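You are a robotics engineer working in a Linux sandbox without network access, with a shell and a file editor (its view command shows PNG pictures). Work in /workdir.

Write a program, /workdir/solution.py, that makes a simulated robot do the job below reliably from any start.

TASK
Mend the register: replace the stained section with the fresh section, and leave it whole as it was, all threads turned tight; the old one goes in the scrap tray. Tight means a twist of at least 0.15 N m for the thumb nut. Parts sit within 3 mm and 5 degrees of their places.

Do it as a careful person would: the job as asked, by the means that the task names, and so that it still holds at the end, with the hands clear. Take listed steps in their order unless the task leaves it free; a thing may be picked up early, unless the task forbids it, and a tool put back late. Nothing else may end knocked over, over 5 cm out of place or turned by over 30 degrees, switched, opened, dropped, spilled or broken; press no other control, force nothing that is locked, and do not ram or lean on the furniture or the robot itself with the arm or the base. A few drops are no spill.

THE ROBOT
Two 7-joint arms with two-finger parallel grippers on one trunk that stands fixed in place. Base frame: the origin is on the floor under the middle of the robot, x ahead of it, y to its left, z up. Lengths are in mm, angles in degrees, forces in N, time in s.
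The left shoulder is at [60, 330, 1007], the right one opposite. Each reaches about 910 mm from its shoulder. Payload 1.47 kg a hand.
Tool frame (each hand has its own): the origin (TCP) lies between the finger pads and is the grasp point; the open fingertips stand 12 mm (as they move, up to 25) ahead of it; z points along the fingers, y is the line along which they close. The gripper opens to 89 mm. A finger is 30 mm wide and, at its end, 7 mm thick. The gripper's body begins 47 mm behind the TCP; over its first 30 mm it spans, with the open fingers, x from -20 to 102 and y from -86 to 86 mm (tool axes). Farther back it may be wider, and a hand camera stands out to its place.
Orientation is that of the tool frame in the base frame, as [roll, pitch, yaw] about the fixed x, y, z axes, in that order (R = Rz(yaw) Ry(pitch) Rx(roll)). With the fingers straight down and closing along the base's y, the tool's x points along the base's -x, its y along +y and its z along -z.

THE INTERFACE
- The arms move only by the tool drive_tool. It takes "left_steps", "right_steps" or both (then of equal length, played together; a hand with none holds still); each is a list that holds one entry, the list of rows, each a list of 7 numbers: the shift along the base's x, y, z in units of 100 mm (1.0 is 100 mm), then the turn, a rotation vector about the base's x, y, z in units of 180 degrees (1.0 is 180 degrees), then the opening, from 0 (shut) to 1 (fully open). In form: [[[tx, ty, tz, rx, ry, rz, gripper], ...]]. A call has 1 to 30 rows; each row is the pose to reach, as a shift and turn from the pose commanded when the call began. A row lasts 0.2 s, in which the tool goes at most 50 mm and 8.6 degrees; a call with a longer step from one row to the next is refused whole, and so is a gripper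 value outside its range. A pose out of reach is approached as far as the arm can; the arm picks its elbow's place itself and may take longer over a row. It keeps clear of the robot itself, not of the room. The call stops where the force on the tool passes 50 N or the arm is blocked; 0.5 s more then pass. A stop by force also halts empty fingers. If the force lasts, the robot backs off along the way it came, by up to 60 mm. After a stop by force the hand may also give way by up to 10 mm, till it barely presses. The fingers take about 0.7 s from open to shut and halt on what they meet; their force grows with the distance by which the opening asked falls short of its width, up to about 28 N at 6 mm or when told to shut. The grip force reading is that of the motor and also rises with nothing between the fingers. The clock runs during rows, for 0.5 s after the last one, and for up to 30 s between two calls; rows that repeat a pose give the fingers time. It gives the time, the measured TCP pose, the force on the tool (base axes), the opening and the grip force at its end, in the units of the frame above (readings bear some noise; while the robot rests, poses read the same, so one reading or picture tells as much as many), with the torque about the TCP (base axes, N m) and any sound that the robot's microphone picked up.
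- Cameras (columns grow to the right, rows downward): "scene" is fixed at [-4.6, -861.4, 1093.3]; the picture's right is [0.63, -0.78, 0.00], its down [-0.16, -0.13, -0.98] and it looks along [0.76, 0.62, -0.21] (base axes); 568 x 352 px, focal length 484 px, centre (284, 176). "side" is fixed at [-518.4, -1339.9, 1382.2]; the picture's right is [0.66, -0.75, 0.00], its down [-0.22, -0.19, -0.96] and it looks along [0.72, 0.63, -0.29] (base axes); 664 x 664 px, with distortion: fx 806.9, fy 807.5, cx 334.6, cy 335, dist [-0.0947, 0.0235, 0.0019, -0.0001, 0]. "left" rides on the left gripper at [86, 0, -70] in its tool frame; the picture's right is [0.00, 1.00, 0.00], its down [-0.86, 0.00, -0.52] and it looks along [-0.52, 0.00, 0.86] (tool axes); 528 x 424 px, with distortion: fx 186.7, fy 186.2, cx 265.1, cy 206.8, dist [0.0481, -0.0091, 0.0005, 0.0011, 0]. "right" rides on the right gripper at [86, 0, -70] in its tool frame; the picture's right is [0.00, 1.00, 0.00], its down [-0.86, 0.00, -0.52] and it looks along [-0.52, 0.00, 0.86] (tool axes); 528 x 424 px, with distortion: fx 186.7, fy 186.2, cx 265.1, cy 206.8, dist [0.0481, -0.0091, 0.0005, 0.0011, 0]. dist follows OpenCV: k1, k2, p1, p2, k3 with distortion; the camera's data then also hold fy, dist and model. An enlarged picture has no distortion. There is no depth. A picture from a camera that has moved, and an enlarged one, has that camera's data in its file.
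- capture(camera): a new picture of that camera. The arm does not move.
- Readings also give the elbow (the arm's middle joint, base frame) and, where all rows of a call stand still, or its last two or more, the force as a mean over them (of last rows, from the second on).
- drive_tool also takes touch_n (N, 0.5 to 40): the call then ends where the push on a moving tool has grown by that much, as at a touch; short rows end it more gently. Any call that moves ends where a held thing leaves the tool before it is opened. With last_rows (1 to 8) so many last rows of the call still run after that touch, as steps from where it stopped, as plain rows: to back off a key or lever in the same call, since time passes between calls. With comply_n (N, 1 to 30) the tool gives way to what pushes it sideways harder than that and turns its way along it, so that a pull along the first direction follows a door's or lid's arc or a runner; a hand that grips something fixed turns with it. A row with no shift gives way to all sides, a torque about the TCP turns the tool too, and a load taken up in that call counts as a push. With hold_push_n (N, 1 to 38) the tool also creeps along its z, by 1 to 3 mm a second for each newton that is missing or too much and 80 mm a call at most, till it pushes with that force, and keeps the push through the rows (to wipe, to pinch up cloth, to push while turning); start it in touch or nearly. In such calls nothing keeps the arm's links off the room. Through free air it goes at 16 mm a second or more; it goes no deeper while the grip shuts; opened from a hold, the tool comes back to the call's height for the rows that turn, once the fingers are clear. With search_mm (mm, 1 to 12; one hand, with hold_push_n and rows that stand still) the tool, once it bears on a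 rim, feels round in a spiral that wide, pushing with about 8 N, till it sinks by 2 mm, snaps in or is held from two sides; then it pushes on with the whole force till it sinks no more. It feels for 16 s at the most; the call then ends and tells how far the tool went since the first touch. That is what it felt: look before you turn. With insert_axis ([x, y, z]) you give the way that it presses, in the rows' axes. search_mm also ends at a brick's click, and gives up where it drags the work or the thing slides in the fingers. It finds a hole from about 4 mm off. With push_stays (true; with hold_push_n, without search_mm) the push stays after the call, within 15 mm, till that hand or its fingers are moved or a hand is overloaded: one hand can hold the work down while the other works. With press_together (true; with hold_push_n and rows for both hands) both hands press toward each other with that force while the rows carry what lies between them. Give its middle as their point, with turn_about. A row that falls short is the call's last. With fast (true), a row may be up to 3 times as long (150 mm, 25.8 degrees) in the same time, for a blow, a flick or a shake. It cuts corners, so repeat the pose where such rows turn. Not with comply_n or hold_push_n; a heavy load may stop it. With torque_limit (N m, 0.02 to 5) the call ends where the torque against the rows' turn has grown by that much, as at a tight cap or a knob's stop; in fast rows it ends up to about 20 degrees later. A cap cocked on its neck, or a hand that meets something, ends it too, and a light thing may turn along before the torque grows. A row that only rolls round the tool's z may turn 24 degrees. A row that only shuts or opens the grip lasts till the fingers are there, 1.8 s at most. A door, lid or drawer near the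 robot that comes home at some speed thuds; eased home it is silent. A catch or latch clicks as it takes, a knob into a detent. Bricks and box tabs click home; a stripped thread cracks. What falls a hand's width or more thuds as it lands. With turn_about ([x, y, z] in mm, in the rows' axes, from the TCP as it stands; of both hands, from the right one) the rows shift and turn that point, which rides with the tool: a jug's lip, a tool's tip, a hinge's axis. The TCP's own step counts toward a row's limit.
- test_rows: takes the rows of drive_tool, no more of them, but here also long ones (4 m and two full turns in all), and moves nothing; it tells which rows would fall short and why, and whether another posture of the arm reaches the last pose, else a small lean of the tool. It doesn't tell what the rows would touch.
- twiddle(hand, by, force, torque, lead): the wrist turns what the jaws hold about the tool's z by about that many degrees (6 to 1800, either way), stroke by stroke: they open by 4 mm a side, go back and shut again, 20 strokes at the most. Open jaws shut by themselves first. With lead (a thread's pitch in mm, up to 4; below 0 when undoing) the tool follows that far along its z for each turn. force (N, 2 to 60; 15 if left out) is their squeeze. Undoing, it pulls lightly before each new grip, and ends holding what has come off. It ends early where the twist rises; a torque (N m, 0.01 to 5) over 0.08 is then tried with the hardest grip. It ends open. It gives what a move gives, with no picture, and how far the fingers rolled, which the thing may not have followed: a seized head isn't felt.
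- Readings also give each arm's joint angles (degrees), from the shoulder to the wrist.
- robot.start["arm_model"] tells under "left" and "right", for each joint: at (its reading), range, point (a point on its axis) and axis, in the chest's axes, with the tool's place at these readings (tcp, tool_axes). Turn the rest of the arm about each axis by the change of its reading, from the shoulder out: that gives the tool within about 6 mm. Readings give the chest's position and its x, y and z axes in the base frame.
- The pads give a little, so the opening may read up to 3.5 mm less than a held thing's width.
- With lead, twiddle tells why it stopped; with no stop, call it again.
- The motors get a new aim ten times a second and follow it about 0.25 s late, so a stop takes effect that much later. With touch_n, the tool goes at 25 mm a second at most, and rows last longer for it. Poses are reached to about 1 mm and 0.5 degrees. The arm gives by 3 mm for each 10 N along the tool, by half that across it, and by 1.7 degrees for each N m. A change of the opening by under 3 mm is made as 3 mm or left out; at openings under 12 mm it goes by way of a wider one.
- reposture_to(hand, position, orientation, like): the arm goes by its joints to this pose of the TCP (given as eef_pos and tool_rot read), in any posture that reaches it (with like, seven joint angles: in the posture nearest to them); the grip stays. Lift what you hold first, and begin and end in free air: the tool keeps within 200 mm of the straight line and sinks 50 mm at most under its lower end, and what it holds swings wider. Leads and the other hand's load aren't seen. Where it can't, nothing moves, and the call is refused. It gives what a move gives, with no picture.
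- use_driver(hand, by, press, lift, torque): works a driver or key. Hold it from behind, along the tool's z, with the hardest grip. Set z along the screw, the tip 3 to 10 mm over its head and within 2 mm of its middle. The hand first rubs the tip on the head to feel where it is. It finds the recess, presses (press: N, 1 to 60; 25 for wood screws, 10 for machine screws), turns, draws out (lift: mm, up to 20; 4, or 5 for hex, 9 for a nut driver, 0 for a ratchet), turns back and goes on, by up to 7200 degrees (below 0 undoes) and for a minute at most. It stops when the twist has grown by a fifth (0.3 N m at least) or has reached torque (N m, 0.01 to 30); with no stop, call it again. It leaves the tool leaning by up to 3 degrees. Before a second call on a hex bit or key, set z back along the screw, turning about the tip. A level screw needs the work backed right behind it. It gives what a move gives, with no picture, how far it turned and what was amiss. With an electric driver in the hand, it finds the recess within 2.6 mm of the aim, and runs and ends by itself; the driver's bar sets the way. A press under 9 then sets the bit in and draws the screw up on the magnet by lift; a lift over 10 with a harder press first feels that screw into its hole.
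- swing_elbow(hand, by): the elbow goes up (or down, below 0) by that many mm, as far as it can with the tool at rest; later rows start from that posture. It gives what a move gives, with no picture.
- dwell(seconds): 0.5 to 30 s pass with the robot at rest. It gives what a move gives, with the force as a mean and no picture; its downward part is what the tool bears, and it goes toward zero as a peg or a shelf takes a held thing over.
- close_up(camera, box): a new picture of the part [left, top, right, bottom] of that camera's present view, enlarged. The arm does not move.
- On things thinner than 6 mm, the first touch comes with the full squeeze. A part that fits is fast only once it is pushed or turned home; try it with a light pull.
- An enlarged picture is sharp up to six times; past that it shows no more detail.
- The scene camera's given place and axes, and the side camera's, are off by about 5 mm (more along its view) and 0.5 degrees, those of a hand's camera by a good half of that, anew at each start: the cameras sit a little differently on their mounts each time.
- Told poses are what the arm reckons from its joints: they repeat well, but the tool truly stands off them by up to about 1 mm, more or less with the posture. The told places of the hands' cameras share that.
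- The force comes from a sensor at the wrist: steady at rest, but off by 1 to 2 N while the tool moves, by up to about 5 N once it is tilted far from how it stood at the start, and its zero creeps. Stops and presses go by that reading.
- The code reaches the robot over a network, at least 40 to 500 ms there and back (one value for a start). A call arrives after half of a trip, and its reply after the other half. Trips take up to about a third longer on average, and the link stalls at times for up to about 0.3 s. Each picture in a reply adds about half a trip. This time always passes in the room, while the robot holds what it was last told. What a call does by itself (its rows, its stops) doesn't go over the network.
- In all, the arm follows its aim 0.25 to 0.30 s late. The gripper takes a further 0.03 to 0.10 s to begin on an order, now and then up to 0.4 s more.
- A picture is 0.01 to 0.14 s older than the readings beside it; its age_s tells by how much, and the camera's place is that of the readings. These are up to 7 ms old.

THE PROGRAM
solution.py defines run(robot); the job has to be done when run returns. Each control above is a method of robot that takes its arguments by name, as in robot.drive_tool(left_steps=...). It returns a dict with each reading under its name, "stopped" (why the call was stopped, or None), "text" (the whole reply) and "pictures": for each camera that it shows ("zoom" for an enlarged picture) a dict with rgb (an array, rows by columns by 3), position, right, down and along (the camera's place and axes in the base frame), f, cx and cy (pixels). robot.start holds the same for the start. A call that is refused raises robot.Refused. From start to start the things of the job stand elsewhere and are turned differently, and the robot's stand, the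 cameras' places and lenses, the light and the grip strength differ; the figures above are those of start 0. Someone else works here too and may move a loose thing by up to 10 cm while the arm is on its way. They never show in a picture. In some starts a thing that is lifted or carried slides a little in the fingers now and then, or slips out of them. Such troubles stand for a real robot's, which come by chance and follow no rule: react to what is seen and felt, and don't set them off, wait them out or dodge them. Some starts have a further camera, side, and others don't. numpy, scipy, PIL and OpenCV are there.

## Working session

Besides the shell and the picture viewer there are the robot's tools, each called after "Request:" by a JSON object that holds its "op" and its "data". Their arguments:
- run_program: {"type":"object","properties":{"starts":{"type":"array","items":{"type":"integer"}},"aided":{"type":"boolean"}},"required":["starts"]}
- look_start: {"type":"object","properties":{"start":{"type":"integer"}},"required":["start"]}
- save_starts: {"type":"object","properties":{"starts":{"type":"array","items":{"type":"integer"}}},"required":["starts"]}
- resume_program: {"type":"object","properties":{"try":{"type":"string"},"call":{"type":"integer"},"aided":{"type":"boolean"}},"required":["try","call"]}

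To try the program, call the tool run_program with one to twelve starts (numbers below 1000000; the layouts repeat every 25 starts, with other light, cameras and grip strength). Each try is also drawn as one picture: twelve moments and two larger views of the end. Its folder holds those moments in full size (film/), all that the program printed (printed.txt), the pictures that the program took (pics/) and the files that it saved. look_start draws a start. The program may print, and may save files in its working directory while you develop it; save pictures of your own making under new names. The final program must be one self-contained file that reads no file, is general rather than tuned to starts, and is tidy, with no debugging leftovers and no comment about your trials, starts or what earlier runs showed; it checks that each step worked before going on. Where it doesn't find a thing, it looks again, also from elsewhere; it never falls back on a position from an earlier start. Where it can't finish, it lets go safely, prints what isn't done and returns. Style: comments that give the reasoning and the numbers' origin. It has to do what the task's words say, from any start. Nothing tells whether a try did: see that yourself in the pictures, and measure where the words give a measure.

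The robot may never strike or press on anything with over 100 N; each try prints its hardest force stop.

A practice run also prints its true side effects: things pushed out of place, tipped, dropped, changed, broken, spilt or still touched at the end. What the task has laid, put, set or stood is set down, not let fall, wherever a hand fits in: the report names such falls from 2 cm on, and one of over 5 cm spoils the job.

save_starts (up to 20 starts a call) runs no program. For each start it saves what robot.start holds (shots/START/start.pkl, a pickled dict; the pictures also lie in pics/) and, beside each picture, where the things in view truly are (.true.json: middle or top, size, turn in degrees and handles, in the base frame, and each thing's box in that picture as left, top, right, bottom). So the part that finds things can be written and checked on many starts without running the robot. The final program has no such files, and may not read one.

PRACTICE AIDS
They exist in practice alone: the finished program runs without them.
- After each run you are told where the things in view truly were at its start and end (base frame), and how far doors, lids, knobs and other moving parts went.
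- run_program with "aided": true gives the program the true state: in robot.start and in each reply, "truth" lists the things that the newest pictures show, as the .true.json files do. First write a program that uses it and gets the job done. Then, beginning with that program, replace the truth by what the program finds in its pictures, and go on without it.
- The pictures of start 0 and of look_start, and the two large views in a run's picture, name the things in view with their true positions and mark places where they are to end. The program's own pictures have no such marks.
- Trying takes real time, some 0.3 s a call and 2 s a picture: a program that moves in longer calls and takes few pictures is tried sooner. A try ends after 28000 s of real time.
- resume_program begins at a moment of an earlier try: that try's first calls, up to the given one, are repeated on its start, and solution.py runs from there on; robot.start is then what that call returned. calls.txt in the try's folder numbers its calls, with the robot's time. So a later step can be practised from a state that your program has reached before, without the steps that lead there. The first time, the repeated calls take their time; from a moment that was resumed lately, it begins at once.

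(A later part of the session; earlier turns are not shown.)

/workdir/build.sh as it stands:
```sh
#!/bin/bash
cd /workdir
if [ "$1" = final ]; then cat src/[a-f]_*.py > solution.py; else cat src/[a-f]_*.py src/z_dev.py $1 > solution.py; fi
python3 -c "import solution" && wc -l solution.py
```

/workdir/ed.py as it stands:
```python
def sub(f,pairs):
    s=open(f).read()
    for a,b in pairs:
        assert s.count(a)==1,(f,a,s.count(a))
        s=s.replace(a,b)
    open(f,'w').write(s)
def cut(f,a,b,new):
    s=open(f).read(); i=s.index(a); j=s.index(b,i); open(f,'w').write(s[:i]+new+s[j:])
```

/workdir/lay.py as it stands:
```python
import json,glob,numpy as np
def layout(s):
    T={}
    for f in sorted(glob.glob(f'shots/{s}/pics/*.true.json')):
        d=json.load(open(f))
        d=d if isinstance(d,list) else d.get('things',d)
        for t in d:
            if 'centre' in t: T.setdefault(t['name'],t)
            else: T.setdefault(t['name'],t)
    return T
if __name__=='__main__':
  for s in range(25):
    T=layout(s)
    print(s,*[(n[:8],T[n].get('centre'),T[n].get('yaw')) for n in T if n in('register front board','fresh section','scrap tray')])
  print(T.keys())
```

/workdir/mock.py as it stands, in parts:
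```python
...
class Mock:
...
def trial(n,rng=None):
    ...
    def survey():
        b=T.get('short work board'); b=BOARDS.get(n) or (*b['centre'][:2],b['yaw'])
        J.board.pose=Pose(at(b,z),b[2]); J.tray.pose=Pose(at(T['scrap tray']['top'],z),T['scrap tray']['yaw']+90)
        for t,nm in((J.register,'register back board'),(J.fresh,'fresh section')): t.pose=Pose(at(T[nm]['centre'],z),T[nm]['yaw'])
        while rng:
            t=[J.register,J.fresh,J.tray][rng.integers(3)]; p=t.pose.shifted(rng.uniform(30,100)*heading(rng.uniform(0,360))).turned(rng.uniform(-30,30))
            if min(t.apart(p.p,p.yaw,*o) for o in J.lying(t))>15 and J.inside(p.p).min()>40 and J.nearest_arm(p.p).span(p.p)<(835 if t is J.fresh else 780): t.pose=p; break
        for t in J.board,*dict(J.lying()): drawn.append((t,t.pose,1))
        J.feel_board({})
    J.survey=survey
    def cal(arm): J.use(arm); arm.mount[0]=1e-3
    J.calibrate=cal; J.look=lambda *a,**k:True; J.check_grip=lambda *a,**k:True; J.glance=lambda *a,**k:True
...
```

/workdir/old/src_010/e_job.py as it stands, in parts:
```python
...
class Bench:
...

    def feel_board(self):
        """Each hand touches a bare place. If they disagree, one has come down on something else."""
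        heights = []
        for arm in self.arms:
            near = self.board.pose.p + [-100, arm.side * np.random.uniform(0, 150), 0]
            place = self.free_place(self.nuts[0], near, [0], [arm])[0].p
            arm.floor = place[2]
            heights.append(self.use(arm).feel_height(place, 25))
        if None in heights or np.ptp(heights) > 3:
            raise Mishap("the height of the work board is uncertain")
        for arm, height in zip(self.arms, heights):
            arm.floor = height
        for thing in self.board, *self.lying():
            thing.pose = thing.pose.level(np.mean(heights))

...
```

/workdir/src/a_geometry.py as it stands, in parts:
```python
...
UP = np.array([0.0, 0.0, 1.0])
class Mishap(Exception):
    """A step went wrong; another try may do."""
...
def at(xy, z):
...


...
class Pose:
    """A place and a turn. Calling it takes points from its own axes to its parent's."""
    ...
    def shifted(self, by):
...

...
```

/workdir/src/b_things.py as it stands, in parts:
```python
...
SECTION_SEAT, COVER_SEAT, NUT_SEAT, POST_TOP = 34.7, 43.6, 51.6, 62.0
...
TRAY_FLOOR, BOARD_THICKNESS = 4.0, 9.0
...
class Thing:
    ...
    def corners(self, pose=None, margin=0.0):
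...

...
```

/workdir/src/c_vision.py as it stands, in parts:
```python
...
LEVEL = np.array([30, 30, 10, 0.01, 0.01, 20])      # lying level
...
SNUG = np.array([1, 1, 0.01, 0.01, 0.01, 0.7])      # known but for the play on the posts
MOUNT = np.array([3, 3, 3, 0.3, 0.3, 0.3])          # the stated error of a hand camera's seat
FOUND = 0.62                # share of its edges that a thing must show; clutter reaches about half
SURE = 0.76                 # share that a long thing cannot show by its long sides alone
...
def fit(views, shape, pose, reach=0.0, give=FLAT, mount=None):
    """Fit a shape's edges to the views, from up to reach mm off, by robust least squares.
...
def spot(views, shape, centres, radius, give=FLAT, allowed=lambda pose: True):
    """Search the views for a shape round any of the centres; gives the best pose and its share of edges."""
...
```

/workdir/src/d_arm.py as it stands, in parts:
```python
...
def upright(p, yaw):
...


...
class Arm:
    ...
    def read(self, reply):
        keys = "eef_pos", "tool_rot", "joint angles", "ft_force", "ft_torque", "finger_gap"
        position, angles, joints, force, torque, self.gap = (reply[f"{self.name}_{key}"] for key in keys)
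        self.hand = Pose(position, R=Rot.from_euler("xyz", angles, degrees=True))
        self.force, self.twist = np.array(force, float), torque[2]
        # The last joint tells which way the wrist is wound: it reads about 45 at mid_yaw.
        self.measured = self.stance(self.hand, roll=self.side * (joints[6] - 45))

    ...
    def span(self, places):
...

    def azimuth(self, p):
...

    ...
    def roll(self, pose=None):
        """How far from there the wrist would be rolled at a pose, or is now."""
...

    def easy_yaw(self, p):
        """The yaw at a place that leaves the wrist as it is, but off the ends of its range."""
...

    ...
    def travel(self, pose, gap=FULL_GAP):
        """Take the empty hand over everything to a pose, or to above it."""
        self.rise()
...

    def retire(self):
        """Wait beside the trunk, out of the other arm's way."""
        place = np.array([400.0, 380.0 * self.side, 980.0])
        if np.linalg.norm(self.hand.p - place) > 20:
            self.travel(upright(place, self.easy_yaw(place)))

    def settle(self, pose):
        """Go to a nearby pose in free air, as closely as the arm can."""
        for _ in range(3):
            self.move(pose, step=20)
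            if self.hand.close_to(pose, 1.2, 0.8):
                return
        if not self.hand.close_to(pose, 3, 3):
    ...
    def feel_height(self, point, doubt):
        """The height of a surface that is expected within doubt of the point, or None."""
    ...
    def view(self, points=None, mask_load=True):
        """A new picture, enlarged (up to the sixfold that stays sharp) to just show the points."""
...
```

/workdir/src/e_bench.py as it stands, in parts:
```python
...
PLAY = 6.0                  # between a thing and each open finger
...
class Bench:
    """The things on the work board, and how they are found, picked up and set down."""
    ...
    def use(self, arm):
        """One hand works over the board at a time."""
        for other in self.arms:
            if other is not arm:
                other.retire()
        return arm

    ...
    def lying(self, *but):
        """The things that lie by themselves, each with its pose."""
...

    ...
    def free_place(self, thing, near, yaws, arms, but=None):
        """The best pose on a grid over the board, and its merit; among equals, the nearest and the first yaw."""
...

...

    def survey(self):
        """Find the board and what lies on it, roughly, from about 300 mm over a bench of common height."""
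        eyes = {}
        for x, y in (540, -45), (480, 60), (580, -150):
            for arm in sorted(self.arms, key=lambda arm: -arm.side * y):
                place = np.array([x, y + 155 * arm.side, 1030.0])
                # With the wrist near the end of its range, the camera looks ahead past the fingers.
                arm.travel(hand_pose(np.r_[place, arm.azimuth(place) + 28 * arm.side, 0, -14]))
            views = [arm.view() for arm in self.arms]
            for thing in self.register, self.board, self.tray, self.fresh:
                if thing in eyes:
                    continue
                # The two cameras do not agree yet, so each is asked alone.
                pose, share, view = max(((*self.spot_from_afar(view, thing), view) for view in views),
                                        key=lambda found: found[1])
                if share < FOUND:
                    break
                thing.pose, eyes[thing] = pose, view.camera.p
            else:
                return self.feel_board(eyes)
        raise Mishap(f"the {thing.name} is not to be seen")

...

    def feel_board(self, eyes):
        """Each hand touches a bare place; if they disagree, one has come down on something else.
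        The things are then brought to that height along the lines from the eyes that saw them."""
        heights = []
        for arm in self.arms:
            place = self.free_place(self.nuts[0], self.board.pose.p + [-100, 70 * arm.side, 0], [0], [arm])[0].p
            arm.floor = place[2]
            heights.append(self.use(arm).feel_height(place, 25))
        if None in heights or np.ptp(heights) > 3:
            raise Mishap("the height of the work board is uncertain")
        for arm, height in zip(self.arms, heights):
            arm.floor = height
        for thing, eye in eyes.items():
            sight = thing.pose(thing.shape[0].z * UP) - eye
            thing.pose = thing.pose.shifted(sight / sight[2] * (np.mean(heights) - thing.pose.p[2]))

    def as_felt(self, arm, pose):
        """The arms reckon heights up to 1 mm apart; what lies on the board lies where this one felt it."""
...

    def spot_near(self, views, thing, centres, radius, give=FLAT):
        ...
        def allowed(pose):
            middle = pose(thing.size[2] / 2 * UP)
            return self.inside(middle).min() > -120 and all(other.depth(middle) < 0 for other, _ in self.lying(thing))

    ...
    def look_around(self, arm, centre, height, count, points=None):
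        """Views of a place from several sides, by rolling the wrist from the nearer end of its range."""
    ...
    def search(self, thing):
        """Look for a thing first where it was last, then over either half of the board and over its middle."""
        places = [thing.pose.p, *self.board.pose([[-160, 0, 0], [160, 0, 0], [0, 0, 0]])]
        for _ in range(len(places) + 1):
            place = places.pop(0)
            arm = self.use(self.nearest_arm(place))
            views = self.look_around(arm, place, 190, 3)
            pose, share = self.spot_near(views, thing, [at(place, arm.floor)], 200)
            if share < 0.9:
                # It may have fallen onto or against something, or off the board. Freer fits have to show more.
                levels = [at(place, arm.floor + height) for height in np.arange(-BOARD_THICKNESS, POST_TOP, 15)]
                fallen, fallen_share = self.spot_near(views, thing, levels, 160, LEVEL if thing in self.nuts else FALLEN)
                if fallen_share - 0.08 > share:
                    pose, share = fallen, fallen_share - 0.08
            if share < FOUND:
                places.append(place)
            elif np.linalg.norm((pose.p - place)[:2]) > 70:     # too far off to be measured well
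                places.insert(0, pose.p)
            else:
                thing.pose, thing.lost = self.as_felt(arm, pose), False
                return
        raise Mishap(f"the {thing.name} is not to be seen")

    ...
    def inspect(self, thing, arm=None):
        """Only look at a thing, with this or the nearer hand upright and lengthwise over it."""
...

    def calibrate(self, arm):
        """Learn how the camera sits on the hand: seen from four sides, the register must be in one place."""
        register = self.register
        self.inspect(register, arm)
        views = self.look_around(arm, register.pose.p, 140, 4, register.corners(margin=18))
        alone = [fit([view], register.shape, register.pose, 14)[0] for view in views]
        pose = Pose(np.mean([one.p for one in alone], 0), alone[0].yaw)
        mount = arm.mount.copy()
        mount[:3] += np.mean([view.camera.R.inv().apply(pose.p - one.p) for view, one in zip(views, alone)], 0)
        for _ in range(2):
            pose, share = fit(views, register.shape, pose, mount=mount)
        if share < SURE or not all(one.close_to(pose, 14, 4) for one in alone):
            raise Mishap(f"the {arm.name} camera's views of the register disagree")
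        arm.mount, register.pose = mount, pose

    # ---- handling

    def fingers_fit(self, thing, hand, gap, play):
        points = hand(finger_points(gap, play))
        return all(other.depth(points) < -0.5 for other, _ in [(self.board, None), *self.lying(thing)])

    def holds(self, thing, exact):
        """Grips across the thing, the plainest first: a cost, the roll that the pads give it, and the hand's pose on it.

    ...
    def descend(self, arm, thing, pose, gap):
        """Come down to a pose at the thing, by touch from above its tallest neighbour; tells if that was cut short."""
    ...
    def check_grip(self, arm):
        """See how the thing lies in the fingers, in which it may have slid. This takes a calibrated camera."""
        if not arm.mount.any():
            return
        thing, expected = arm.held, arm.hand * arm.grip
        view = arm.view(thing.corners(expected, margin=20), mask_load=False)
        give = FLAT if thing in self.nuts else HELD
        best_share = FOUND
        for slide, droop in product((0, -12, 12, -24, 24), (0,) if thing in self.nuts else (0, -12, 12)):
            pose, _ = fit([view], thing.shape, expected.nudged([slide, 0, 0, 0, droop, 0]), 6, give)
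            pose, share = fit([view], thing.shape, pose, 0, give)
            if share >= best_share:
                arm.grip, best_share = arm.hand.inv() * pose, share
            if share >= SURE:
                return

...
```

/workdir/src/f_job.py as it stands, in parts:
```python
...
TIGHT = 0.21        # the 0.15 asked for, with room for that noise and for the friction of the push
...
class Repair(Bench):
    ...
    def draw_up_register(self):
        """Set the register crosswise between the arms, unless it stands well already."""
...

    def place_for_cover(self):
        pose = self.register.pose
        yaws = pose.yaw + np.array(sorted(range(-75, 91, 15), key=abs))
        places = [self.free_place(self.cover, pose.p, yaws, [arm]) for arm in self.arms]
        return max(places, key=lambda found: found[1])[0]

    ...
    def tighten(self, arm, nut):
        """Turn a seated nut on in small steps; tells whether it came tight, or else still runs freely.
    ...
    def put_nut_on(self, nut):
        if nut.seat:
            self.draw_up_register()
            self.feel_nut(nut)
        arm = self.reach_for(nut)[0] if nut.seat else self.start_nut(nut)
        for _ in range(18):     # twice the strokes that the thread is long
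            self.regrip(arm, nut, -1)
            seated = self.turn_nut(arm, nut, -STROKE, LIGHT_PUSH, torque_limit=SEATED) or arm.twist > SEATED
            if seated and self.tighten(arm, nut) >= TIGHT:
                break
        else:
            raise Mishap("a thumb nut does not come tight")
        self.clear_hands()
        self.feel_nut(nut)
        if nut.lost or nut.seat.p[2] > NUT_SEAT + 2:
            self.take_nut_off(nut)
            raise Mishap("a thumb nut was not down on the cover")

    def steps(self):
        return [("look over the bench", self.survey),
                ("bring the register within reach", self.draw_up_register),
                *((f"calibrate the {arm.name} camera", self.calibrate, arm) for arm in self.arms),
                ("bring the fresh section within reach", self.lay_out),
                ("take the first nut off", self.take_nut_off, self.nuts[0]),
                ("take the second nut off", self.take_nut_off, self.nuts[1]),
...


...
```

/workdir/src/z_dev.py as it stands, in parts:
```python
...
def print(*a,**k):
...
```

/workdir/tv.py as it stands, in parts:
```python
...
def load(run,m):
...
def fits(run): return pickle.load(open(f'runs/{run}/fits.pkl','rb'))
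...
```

```bash
cd /workdir && python3 - <<'E'
from ed import sub
sub('src/d_arm.py',[("""        position, angles, joints, force, torque, self.gap = (reply[f"{self.name}_{key}"] for key in keys)""",
"""        position, angles, joints, force, torque, self.gap = (reply[f"{self.name}_{key}"] for key in keys)
        self.swivel = abs(joints[2])        # of the upper arm, which takes the elbow out of the upright plane"""),
("""        \"\"\"Wait beside the trunk, out of the other arm's way.\"\"\"
""","""        \"\"\"Wait beside the trunk, out of the other arm's way, with the elbow upright.

        Over many moves the elbow wanders sideways, until the shoulder's first joint would be at its end.\"\"\"
"""),
("""            self.travel(upright(place, self.easy_yaw(place)))
""","""            self.travel(upright(place, self.easy_yaw(place)))
        if self.swivel > 25:
            posture = [-self.side * self.azimuth(place), -26, 0, 139, 0, 66, 45 + self.side * self.roll()]
            angles = self.hand.R.as_euler("xyz", degrees=True)
            self.read(self.robot.reposture_to(hand=self.name, position=place.tolist(), orientation=angles.tolist(),
                                              like=[float(joint) for joint in posture]))
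            self.aim = self.measured
""")])
sub('src/e_bench.py',[("""            if other is not arm:
                other.retire()""","""            if other is not arm or arm.swivel > 45:
                other.retire()"""),
("""            middle = pose(thing.size[2] / 2 * UP)
""","""            middle = pose([7, 0, thing.size[2] / 2])    # just off a nut's bore, which may have a post in it
"""),
("np.arange(-BOARD_THICKNESS, POST_TOP, 15)","np.linspace(-BOARD_THICKNESS, POST_TOP, 6)")])
E
./lg 017_start18 44 76
```

```text
[46 62] fit calibrate [40] (600.5 2.2 740.3 y-90.2) -> (599.3 4.1 740.3 y-90.3) q=0.76 
[46 62] fit calibrate [42] (600.5 2.2 740.3 y-90.2) -> (600.5 2.1 740.3 y-90.1) q=0.73 
[46 62] fit calibrate [44] (600.5 2.2 740.3 y-90.2) -> (599 -0.3 740.3 y-90.3) q=0.98 
[46 62] fit calibrate [46] (600.5 2.2 740.3 y-90.2) -> (597.3 1.8 740.3 y-90.3) q=0.75 
[46 62] fit calibrate [40 42 44 46] (599 1.9 740.3 y-90.3) -> (599.1 1.9 740.3 y-90.2) q=0.87 [-0.96 -0.29 1.95 -0.22 -0.19 -0.06]
[46 62] fit calibrate [40 42 44 46] (599.1 1.9 740.3 y-90.2) -> (599.1 1.9 740.3 y-90.2) q=0.87 [-0.95 -0.29 1.96 -0.22 -0.19 -0.06]
[46 62] STEP calibrate left
[49 68] fit glance<approach<inspect<calibrate [49] (759.4 -235.9 740.1 y177.9) -> (759.4 -236 740.1 y177.9) q=0.00 
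[49 68] spot spot_near<glance<approach<inspect [49] None q=0.00 0.0s
[49 68] fit glance<approach<inspect<calibrate [49] (723.4 165.7 740.1 y82.1) -> (727.7 171 740.1 y82.5) q=0.74 
[50 68] fit look<approach<inspect<calibrate [50] (599.1 1.9 740 y-90.2) -> (596.7 5.9 740.1 y-90.2) q=0.54 
[50 68] fit look<approach<inspect<calibrate [50] (596.7 5.9 740.1 y89.8) -> (596.7 6.5 740.1 y89.8) q=0.31 
[51 68] spot spot_near<look<approach<inspect [51] (596.9 -0.5 740.1 y-90.4) q=0.57 0.2s
[57 76] spot spot_near<search<approach<inspect [53 55 57] (598.7 4.1 740.1 y-90.3) q=0.55 0.9s
[57 76] spot spot_near<search<approach<inspect [53 55 57] (602.1 1.5 745.3 y-90.2 t5) q=0.76 7.1s
[57 76] FOUND register (0 0 0 y0)
[66 94] fit calibrate [60] (602.1 1.5 745.3 y-90.2 t5) -> (601.4 1.5 745.2 y-89.8 t5) q=0.71 
[66 94] fit calibrate [62] (602.1 1.5 745.3 y-90.2 t5) -> (601.8 0.2 745.2 y-90.7 t5) q=0.55 
[66 94] fit calibrate [64] (602.1 1.5 745.3 y-90.2 t5) -> (602.9 3.1 745.4 y-90.6 t5) q=0.49 
[66 94] fit calibrate [66] (602.1 1.5 745.3 y-90.2 t5) -> (602.4 4.1 745.3 y-90 t5) q=0.80 
[66 94] fit calibrate [60 62 64 66] (602.1 2.2 745.3 y-89.8) -> (598.6 1.4 745.3 y-90) q=0.88 [-0.79 0.63 2.9 -0.01 0.03 0.02]
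[66 94] fit calibrate [60 62 64 66] (598.6 1.4 745.3 y-90) -> (598.5 1.4 745.3 y-90) q=0.86 [-0.84 0.42 2.92 -0.08 0.05 0.04]
[66 94] MISHAP the left camera's views of the register disagree
[68 96] fit glance<approach<inspect<calibrate [68] (759.4 -235.9 740.1 y177.9) -> (771.2 -250.3 740.2 y177.3) q=0.72 
[68 96] fit glance<approach<inspect<calibrate [68] (723.4 165.7 740.1 y82.1) -> (728.2 162.4 740.2 y80.5) q=0.65 
[69 96] fit look<approach<inspect<calibrate [69] (602.1 1.5 745.3 y-90.2 t5) -> (603.3 3.6 745.4 y-90.1 t5) q=0.82 
[69 96] fit look<approach<inspect<calibrate [69] (603.3 3.6 745.4 y89.9 t5) -> (603.3 3.9 745.4 y89.9 t5) q=0.45 
```

```bash
cd /workdir && cat tv.py; python3 tv.py 017_start18 40 42 50 53 60 62 64 66; grep TRUTH runs/017_start18/log.txt | grep "front" | head
```

```text
import json,glob,time,pickle,sys,os
from PIL import Image
exec(''.join(open(f).read() for f in sorted(glob.glob('/workdir/src/[a-f]_*.py'))))
np.set_printoptions(precision=2,suppress=True,linewidth=160)
Pose.__repr__=lambda s:f'({s.p[0]:.1f} {s.p[1]:.1f} {s.p[2]:.1f} y{s.yaw:.1f}'+(f' t{s.tilt:.1f})' if s.tilt>.05 else ')')
P=lambda t:Pose(t[0],R=Rot.from_quat(t[1]))
def picfile(run,n):
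    ns=sorted({m['n'] for f in fits(run) for m in f['views']})
    if os.path.exists(f'runs/{run}/views.txt'): ns=[int(x) for x in open(f'runs/{run}/views.txt').read().split()]
    fs=sorted(f for f in glob.glob(f'runs/{run}/pics/*.png') if '/000_' not in f)
    assert len(ns)==len(fs),(len(ns),len(fs))
    return fs[ns.index(n)]
def load(run,m):
    f=picfile(run,m['n'])
    p=json.load(open(f.replace('.png','.json'))); p['rgb']=np.array(Image.open(f).convert('RGB'))
    v=View(p,m['mount'],P(m['hand']),m['gap']); v.rgb=p['rgb']; v.n=m['n']; v.hand=P(m['hand'])
    if m['load'] is not None: v.hide(m['load'])
    return v
def shape_of(f):
    out=[]
    for c,d in f['shape']:
        o=object.__new__(globals()[c]); o.__dict__.update(d); out.append(o)
    return out
def fits(run): return pickle.load(open(f'runs/{run}/fits.pkl','rb'))
def draw(v,shape,pose,k=1,text='',gamma=.8):
    rgb=255*(v.rgb/255.)**gamma
    im=cv2.resize((rgb*(0.75+0.25*v.free[...,None])+np.array([0,0,50])*(1-v.free[...,None])).clip(0,255).astype(np.uint8),None,fx=k,fy=k,interpolation=cv2.INTER_CUBIC if k>=1 else cv2.INTER_AREA)
    for o in shape if pose else ():
        for m,h,c,w in o.pieces(pose.inv()(v.camera.p)):
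            a,b=v.project(pose(np.array([m-h*.6,m+h*.6])))
            if max(abs(a).max(),abs(b).max())<3000: cv2.line(im,tuple((((a+.5)*k-.5)*16).astype(int).tolist()),tuple((((b+.5)*k-.5)*16).astype(int).tolist()),(255,0,255),1,cv2.LINE_AA,4)
    cv2.putText(im,f'{v.n} {text}',(3,14),0,.5,(0,255,255),1,cv2.LINE_AA)
    return im
def sheet(ims,cols,f='view/m.png'):
    h=max(i.shape[0] for i in ims); w=max(i.shape[1] for i in ims)
    W=np.zeros((h*((len(ims)+cols-1)//cols),w*cols,3),np.uint8)
    for k,i in enumerate(ims): W[k//cols*h:k//cols*h+i.shape[0],k%cols*w:k%cols*w+i.shape[1]]=i
    Image.fromarray(W).save(f)
if __name__=='__main__':
    ims=[]; n=sum('start' not in a for a in sys.argv[1:]); k=1 if n<=6 else .75
    for a in sys.argv[1:]:
        if 'start' in a: run=a; F=fits(run); continue
        a=min((m['n'] for f in F for m in f['views']),key=lambda n:abs(n-int(a)-.1))
        fs=[(f,m) for f in F for m in f['views'] if m['n']==int(a)]
        f,m=max(fs[::-1],key=lambda x:x[0]['q']); ims.append(draw(load(run,m),shape_of(f),f['out'] and P(f['out']),k,f"{f['who'][:16]} q={f['q']:.2f}"))
    sheet(ims,3 if k==1 else 4)
[3 3]       TRUTH register front board (707.0, -46.0, 788.0) -137.0 0
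[35 54]       TRUTH register front board (599.0, 2.0, 788.0) -90.0 0
```

View /workdir/view/m.png

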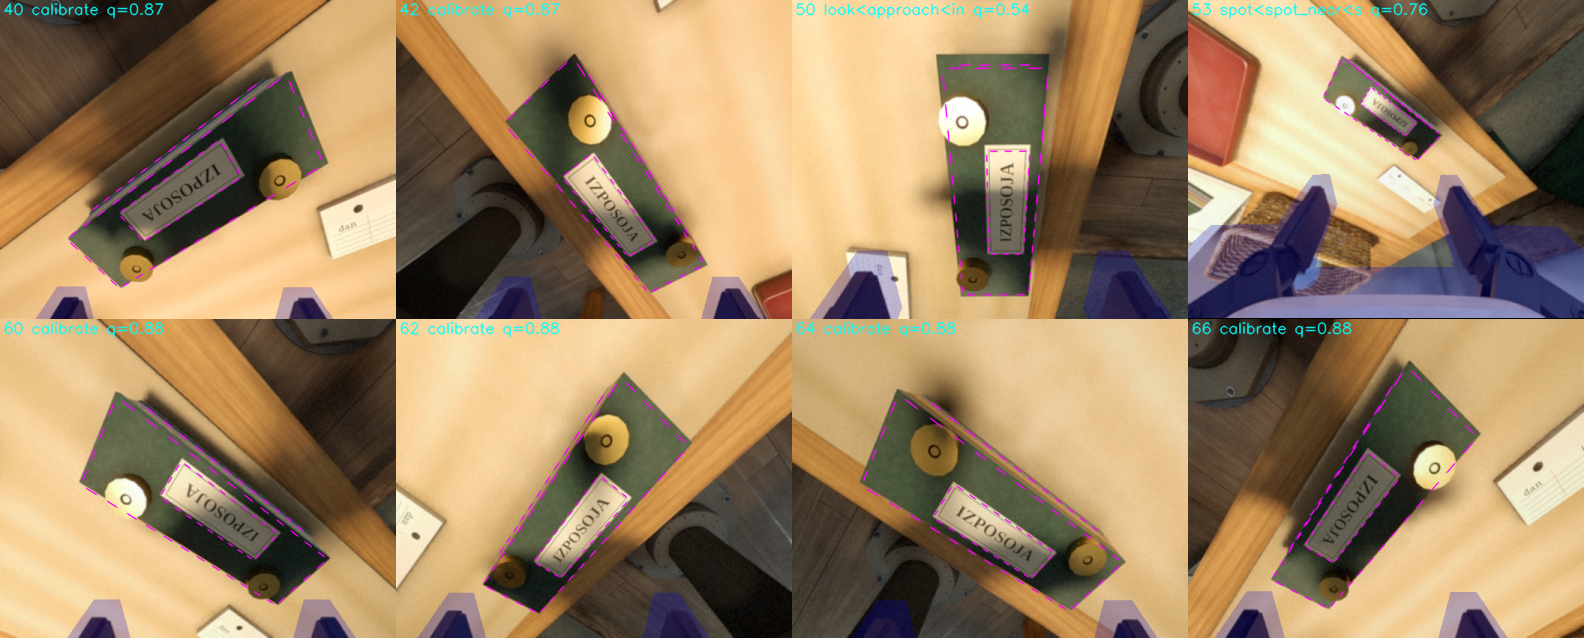

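```bash
cd /workdir && for f in runs/01[0-7]*/log.txt; do grep STATE $f | tail -1 | sed "s/.*'arms': //; s/, 'things.*//"; done | sort -u | cut -c1-170 | sed 's/\([0-9]\.[0-9]\)[0-9]*/\1/g'; grep -n "mount.any\|spot_near\|as_felt" src/*.py
```

```text
[(740.2, [-0.9, -0.2, 1.9, -0.2, -0.1, -0.0]), (740.0, [0.0, 0.0, 0.0, 0.0, 0.0, 0.0])]
[(740.6, [-0.7, -1.0, -1.7, 0.1, -0.1, -0.1]), (740.0, [-2.2, -2.8, 4.5, 0.0, -0.0, -0.0])]
[(740.7, [-0.3, -0.8, -1.9, 0.1, -0.2, -0.1]), (740.0, [-1.9, -2.7, 4.4, 0.0, -0.0, -0.0])]
[(740.7, [-1.2, 0.1, -1.5, 0.0, 0.1, 0.1]), (739.7, [-0.3, -0.4, 0.4, 0.0, 0.1, 0.1])]
[(740.7, [-1.5, -0.8, -1.7, 0.2, 0.0, 0.1]), (740.1, [-2.2, -2.7, 4.4, 0.0, -0.0, 0.0])]
[(746.2, [3.8, -2.3, -0.6, -0.3, 0.0, -0.1]), (746.8, [-0.4, -0.5, 3.9, -0.2, -0.2, -0.0])]
[(746.6, [4.0, -2.5, -0.8, -0.3, 0.0, -0.0]), (746.6, [-0.5, -1.2, 3.8, -0.3, -0.2, -0.0])]
[(746.8, [3.5, -2.2, -0.9, -0.3, 0.1, 0.0]), (746.6, [-0.2, -0.6, 3.9, -0.2, -0.2, -0.0])]
[(747.4, [-0.4, 4.0, -1.8, -0.3, -0.1, -0.0]), (747.3, [-2.2, 0.4, 2.0, 0.1, 0.0, 0.1])]
[(747.6, [-0.3, 4.1, -2.0, -0.2, -0.2, -0.0]), (747.5, [-3.1, 0.6, 1.7, 0.2, 0.2, 0.1])]
[(747.6, [-0.3, 4.0, -2.0, -0.3, -0.2, -0.0]), (747.3, [-3.2, 0.9, 2.0, 0.2, 0.3, 0.2])]
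[(750.8, [-1.5, 0.6, -3.4, -0.1, 0.2, 0.0]), (751.2, [-1.1, -1.8, -2.4, -0.3, 0.0, 0.0])]
[(752.1, [-1.5, 3.7, -1.9, 0.0, -0.1, -0.0]), (753.3, [0.5, -2.8, -5.7, -0.0, 0.0, -0.1])]
[(753.1, [-1.3, -1.8, -1.8, 0.1, 0.1, 0.0]), (754.4, [-0.6, 0.2, 5.1, -0.1, -0.1, -0.1])]
[(754.8, [2.4, -1.3, 3.6, -0.0, -0.1, -0.1]), (754.8, [-0.2, -1.3, 3.3, -0.0, -0.1, -0.0])]
[(754.8, [2.7, -1.0, 3.7, -0.0, -0.2, -0.1]), (754.8, [-0.0, -1.2, 3.5, -0.0, -0.2, -0.0])]
[(755.2, [-2.9, 2.7, -7.9, -0.0, 0.3, 0.2]), (755.2, [-2.9, 1.2, 0.7, 0.0, -0.0, -0.0])]
[(756.2, [3.1, 0.8, -0.3, 0.1, -0.3, -0.1]), (757.6, [-2.9, -1.2, 1.6, -0.0, 0.0, 0.0])]
[(757.6, [2.4, 1.2, 0.9, -0.0, -0.0, -0.0]), (757.6, [-1.6, 0.1, 5.6, -0.2, 0.1, 0.1])]
[(757.8, [1.1, 0.9, 1.2, -0.1, 0.2, 0.1]), (757.5, [-1.9, 0.1, 5.6, -0.1, 0.2, 0.1])]
src/e_bench.py:143:    def as_felt(self, arm, pose):
src/e_bench.py:147:    def spot_near(self, views, thing, centres, radius, give=FLAT):
src/e_bench.py:157:        view, last = arm.view(thing.corners(margin=22)), self.as_felt(arm, thing.pose)
src/e_bench.py:163:            other, other_share = self.spot_near([arm.view()], thing, [last.p], STRAY)
src/e_bench.py:176:                pose, share = self.spot_near([view], thing, [last.p], STRAY)
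src/e_bench.py:196:            pose, share = self.spot_near(views, thing, [at(place, arm.floor)], 200)
src/e_bench.py:200:                fallen, fallen_share = self.spot_near(views, thing, levels, 160, LEVEL if thing in self.nuts else FALLEN)
src/e_bench.py:208:                thing.pose, thing.lost = self.as_felt(arm, pose), False
src/e_bench.py:331:        play = PLAY if arm.mount.any() else PLAY + 8        # wider while the camera is uncertain
src/e_bench.py:365:        if not arm.mount.any():
src/e_bench.py:414:        thing, goal = arm.held, self.as_felt(arm, goal)
```

```bash
cd /workdir && python3 - <<'E'
from lay import layout
import numpy as np
for n in range(25):
    T=layout(n); P={k:np.array(T[k].get('centre',T[k].get('top'))[:2]) for k in ('register back board','fresh section','scrap tray')}
    print(n,[sorted((int(np.hypot(*(p-[60,330*s]))),k[0]) for k,p in P.items())[0] for s in (-1,1)],end='; ')
E
```

```text
0 [(656, 'r'), (805, 'f')]; 1 [(574, 's'), (625, 'r')]; 2 [(702, 's'), (696, 'r')]; 3 [(737, 's'), (606, 'f')]; 4 [(641, 's'), (616, 'r')]; 5 [(648, 's'), (666, 'r')]; 6 [(651, 's'), (695, 'r')]; 7 [(648, 's'), (656, 'r')]; 8 [(644, 'r'), (654, 'r')]; 9 [(658, 'r'), (720, 'r')]; 10 [(707, 'r'), (709, 'r')]; 11 [(668, 'r'), (725, 'f')]; 12 [(654, 'r'), (651, 'r')]; 13 [(668, 'r'), (726, 'r')]; 14 [(635, 'r'), (738, 'r')]; 15 [(680, 's'), (572, 'r')]; 16 [(627, 'f'), (654, 'f')]; 17 [(715, 's'), (558, 'r')]; 18 [(706, 'r'), (682, 'f')]; 19 [(543, 's'), (730, 'r')]; 20 [(713, 's'), (623, 'r')]; 21 [(621, 's'), (635, 'r')]; 22 [(576, 's'), (712, 'r')]; 23 [(655, 'r'), (664, 'f')]; 24 [(697, 'r'), (715, 'f')]; 
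```

```bash
cd /workdir && python3 - <<'E'
from ed import sub,cut
cut('src/e_bench.py',"    def calibrate(self, arm):","    # ---- handling",'''    def calibrate(self, arm, thing):
        """Learn how the camera sits on the hand: seen from four sides, a thing must be in one place on the board."""
        views = self.look_around(self.use(arm), thing.pose.p, 140, 4, thing.corners(margin=25))
        spotted = {view: spot([view], thing.shape, [thing.pose.p], 30, LEVEL) for view in views}
        seen = {view: pose for view, (pose, share) in spotted.items() if share >= FOUND}
        if len(seen) < 3:
            raise Mishap(f"the {thing.name} does not show from all sides")
        # First only the thing's place and the camera's shift, to bring the edges within reach of the full fit.
        rows = np.vstack([np.c_[np.eye(3, 2), -view.camera.R.as_matrix()] for view in seen])
        misses = np.concatenate([pose.p - arm.floor * UP for pose in seen.values()])
        place, shift = np.split(np.linalg.lstsq(rows, misses, rcond=None)[0], [2])
        pose = Pose(at(place, arm.floor), max(spotted.values(), key=lambda found: found[1])[0].yaw)
        mount = arm.mount + np.r_[shift, 0, 0, 0]
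        for _ in range(2):
            pose, share = fit(list(seen), thing.shape, pose, mount=mount)
        if share < SURE:
            raise Mishap(f"the {arm.name} camera's views of the {thing.name} disagree")
        arm.mount, thing.pose = mount, pose

''')
cut('src/e_bench.py',"    def survey(self):","        eyes = {}\n",'''    def survey(self):
        """Find the things, feel the board's height, and calibrate each camera on the thing nearest to it."""
        eyes = self.look_over()
        self.feel_board()
        for thing, eye in eyes.items():     # along the line of sight, to the true height
            sight = thing.pose(thing.shape[0].z * UP) - eye
            thing.pose = thing.pose.shifted(sight / sight[2] * (self.arms[0].floor - thing.pose.p[2]))
        for arm in reversed(self.arms):
            self.calibrate(arm, min(self.lying(), key=lambda item: arm.span(item[1].p))[0])

    def look_over(self):
        """Find the board and what lies on it, roughly, from about 300 mm over a bench of common height.
        Gives the place from which each was seen."""
''')
cut('src/e_bench.py',"    def feel_board(self, eyes):","    def as_felt(",'''    def feel_board(self):
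        """Each hand touches a bare place; if they disagree, one has come down on something else."""
        heights = []
        for arm in self.arms:
            place = self.free_place(self.nuts[0], self.board.pose.p + [-100, 70 * arm.side, 0], [0], [arm])[0].p
            arm.floor = place[2]
            heights.append(self.use(arm).feel_height(place, 25))
        if None in heights or np.ptp(heights) > 3:
            raise Mishap("the height of the work board is uncertain")
        for arm, height in zip(self.arms, heights):
            arm.floor = height

''')
sub('src/e_bench.py',[("return self.feel_board(eyes)","return eyes"),
("""        play = PLAY if arm.mount.any() else PLAY + 8        # wider while the camera is uncertain
        self.descend(arm, thing, pose, thing.size[1] + 2 * play)""","""        self.descend(arm, thing, pose, thing.size[1] + 2 * PLAY)"""),
(""" This takes a calibrated camera.\"\"\"
        if not arm.mount.any():
            return
""","""\"\"\"
""")])
sub('src/c_vision.py',[("MOUNT = np.array([3, 3, 3,","MOUNT = np.array([3, 3, 5,")])
sub('src/f_job.py',[("""                *((f"calibrate the {arm.name} camera", self.calibrate, arm) for arm in self.arms),""",
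"""                *((f"sight in the {arm.name} camera", self.sight_in, arm) for arm in self.arms),"""),
("""    def place_for_cover(self):""","""    def sight_in(self, arm):
        \"\"\"An arm's own error changes with its posture, so calibrate again where the fine work is done.\"\"\"
        self.draw_up_register()
        self.inspect(self.register, arm)
        self.calibrate(arm, self.register)

    def place_for_cover(self):"""),
("if seated and self.tighten(arm, nut) >= TIGHT:","if seated and self.tighten(arm, nut):")])
sub('mock.py',[("J.feel_board({})","J.feel_board()"),("def cal(arm):","def cal(arm,t):")])
E
python3 mock.py | tail -8; ./lg 017_start5 380 392 | cut -c1-170; python3 tv.py 017_start5 384 386 388
```

```text
18 t572 n238 w637 R148 
15 t603 n256 w630 R158 r:fre r31 s697 L10
19 t594 n256 w631 R153 l:fre r40 s698 L10
20 t618 n262 w635 R159 r:fre r11 s665 L15 | r:sta r42 s714 L5
24 t610 n263 w636 R155 r:fre r40 s672 L25 | r:sta r67 s720 L5
21 t579 n244 w636 R148 SHOVE fre [-85 -29]
22 t605 n254 w631 R157 r:fre r26 s675 L20 | l:thu r14 s579
23 t576 n242 w634 R159 
[380 661] fit look<ar<pick [380] (542.6 114.3 747.4 y-98.4) -> (539.3 115.5 747.4 y-100.7) q=0.95 
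[380 661] fit look<ar<pick [380] (539.3 115.5 747.4 y79.3) -> (539.5 115.5 747.4 y79.3) q=0.52 
[385 668] TRUTH register front board (539 116 763) -100 0
[385 668] fit check_grip<lift<pick<take_up [385] (539 115.4 759.1 y-100.9) -> (539 115.7 759.5 y-100.4 t0.3) q=0.90 
[385 668] fit check_grip<lift<pick<take_up [385] (539 115.7 759.5 y-100.4 t0.3) -> (539 115.7 759.5 y-100.4 t0.3) q=0.90 
[388 672] DROP cover (-20.6 -32.4 74.6 y3.4 t0.3)
[388 672] MISHAP dropped cover
[391 675] TRUTH register front board (564 32 751) -110 180
```

View /workdir/view/m.png

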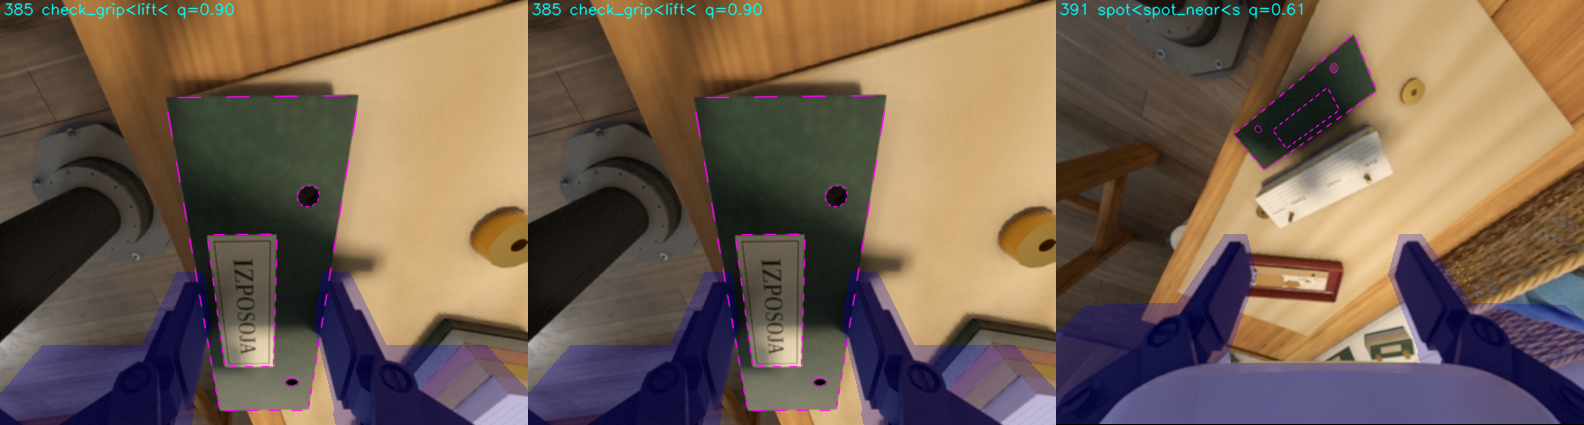

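```bash
cd /workdir && ./build.sh /tmp/x_drop.py && cat > /tmp/t_cal.py <<'E'
import tv
from tv import *
run='017_start18'; F=fits(run)
for ns,name in (((40,42,44,46),'right'),((60,62,64,66),'left')):
    ms={m['n']:m for f in F for m in f['views']}; views=[load(run,ms[n]) for n in ns]
    J=Bench(type('R',(),dict(start=pickle.load(open('shots/18/start.pkl','rb'))))); J.use=lambda a:a; J.look_around=lambda *a:views
    arm=[a for a in J.arms if a.name==name][0]; arm.floor=740.1; J.register.pose=Pose([610,12,740.1],-88)
    t=time.time(); J.calibrate(arm,J.register); print(arm.mount,J.register.pose,time.time()-t)
E
PYTHONPATH=. python3 /tmp/t_cal.py
```

```text
1625 solution.pyTraceback (most recent call last):
  File "/tmp/t_cal.py", line 1, in <module>
    import tv
  File "/workdir/tv.py", line 3, in <module>
    exec(''.join(open(f).read() for f in sorted(glob.glob('/workdir/src/[a-f]_*.py'))))
    ~~~~^^^^^^^^^^^^^^^^^^^^^^^^^^^^^^^^^^^^^^^^^^^^^^^^^^^^^^^^^^^^^^^^^^^^^^^^^^^^^^^
  File "<string>", line 11, in <module>
ModuleNotFoundError: No module named 'cv2'
```

```bash
cd /workdir && cp /tmp/t_cal.py t_cal.py && python3 t_cal.py
```

```text
[-0.95 -0.37  2.09 -0.22 -0.19 -0.07] (599.1 1.9 740.1 y-90.2) 0.9579288959503174
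[-0.8  -2.26  7.37 -0.08  0.04  0.03] (598.5 1.4 740.1 y-90.0) 1.040083646774292
```

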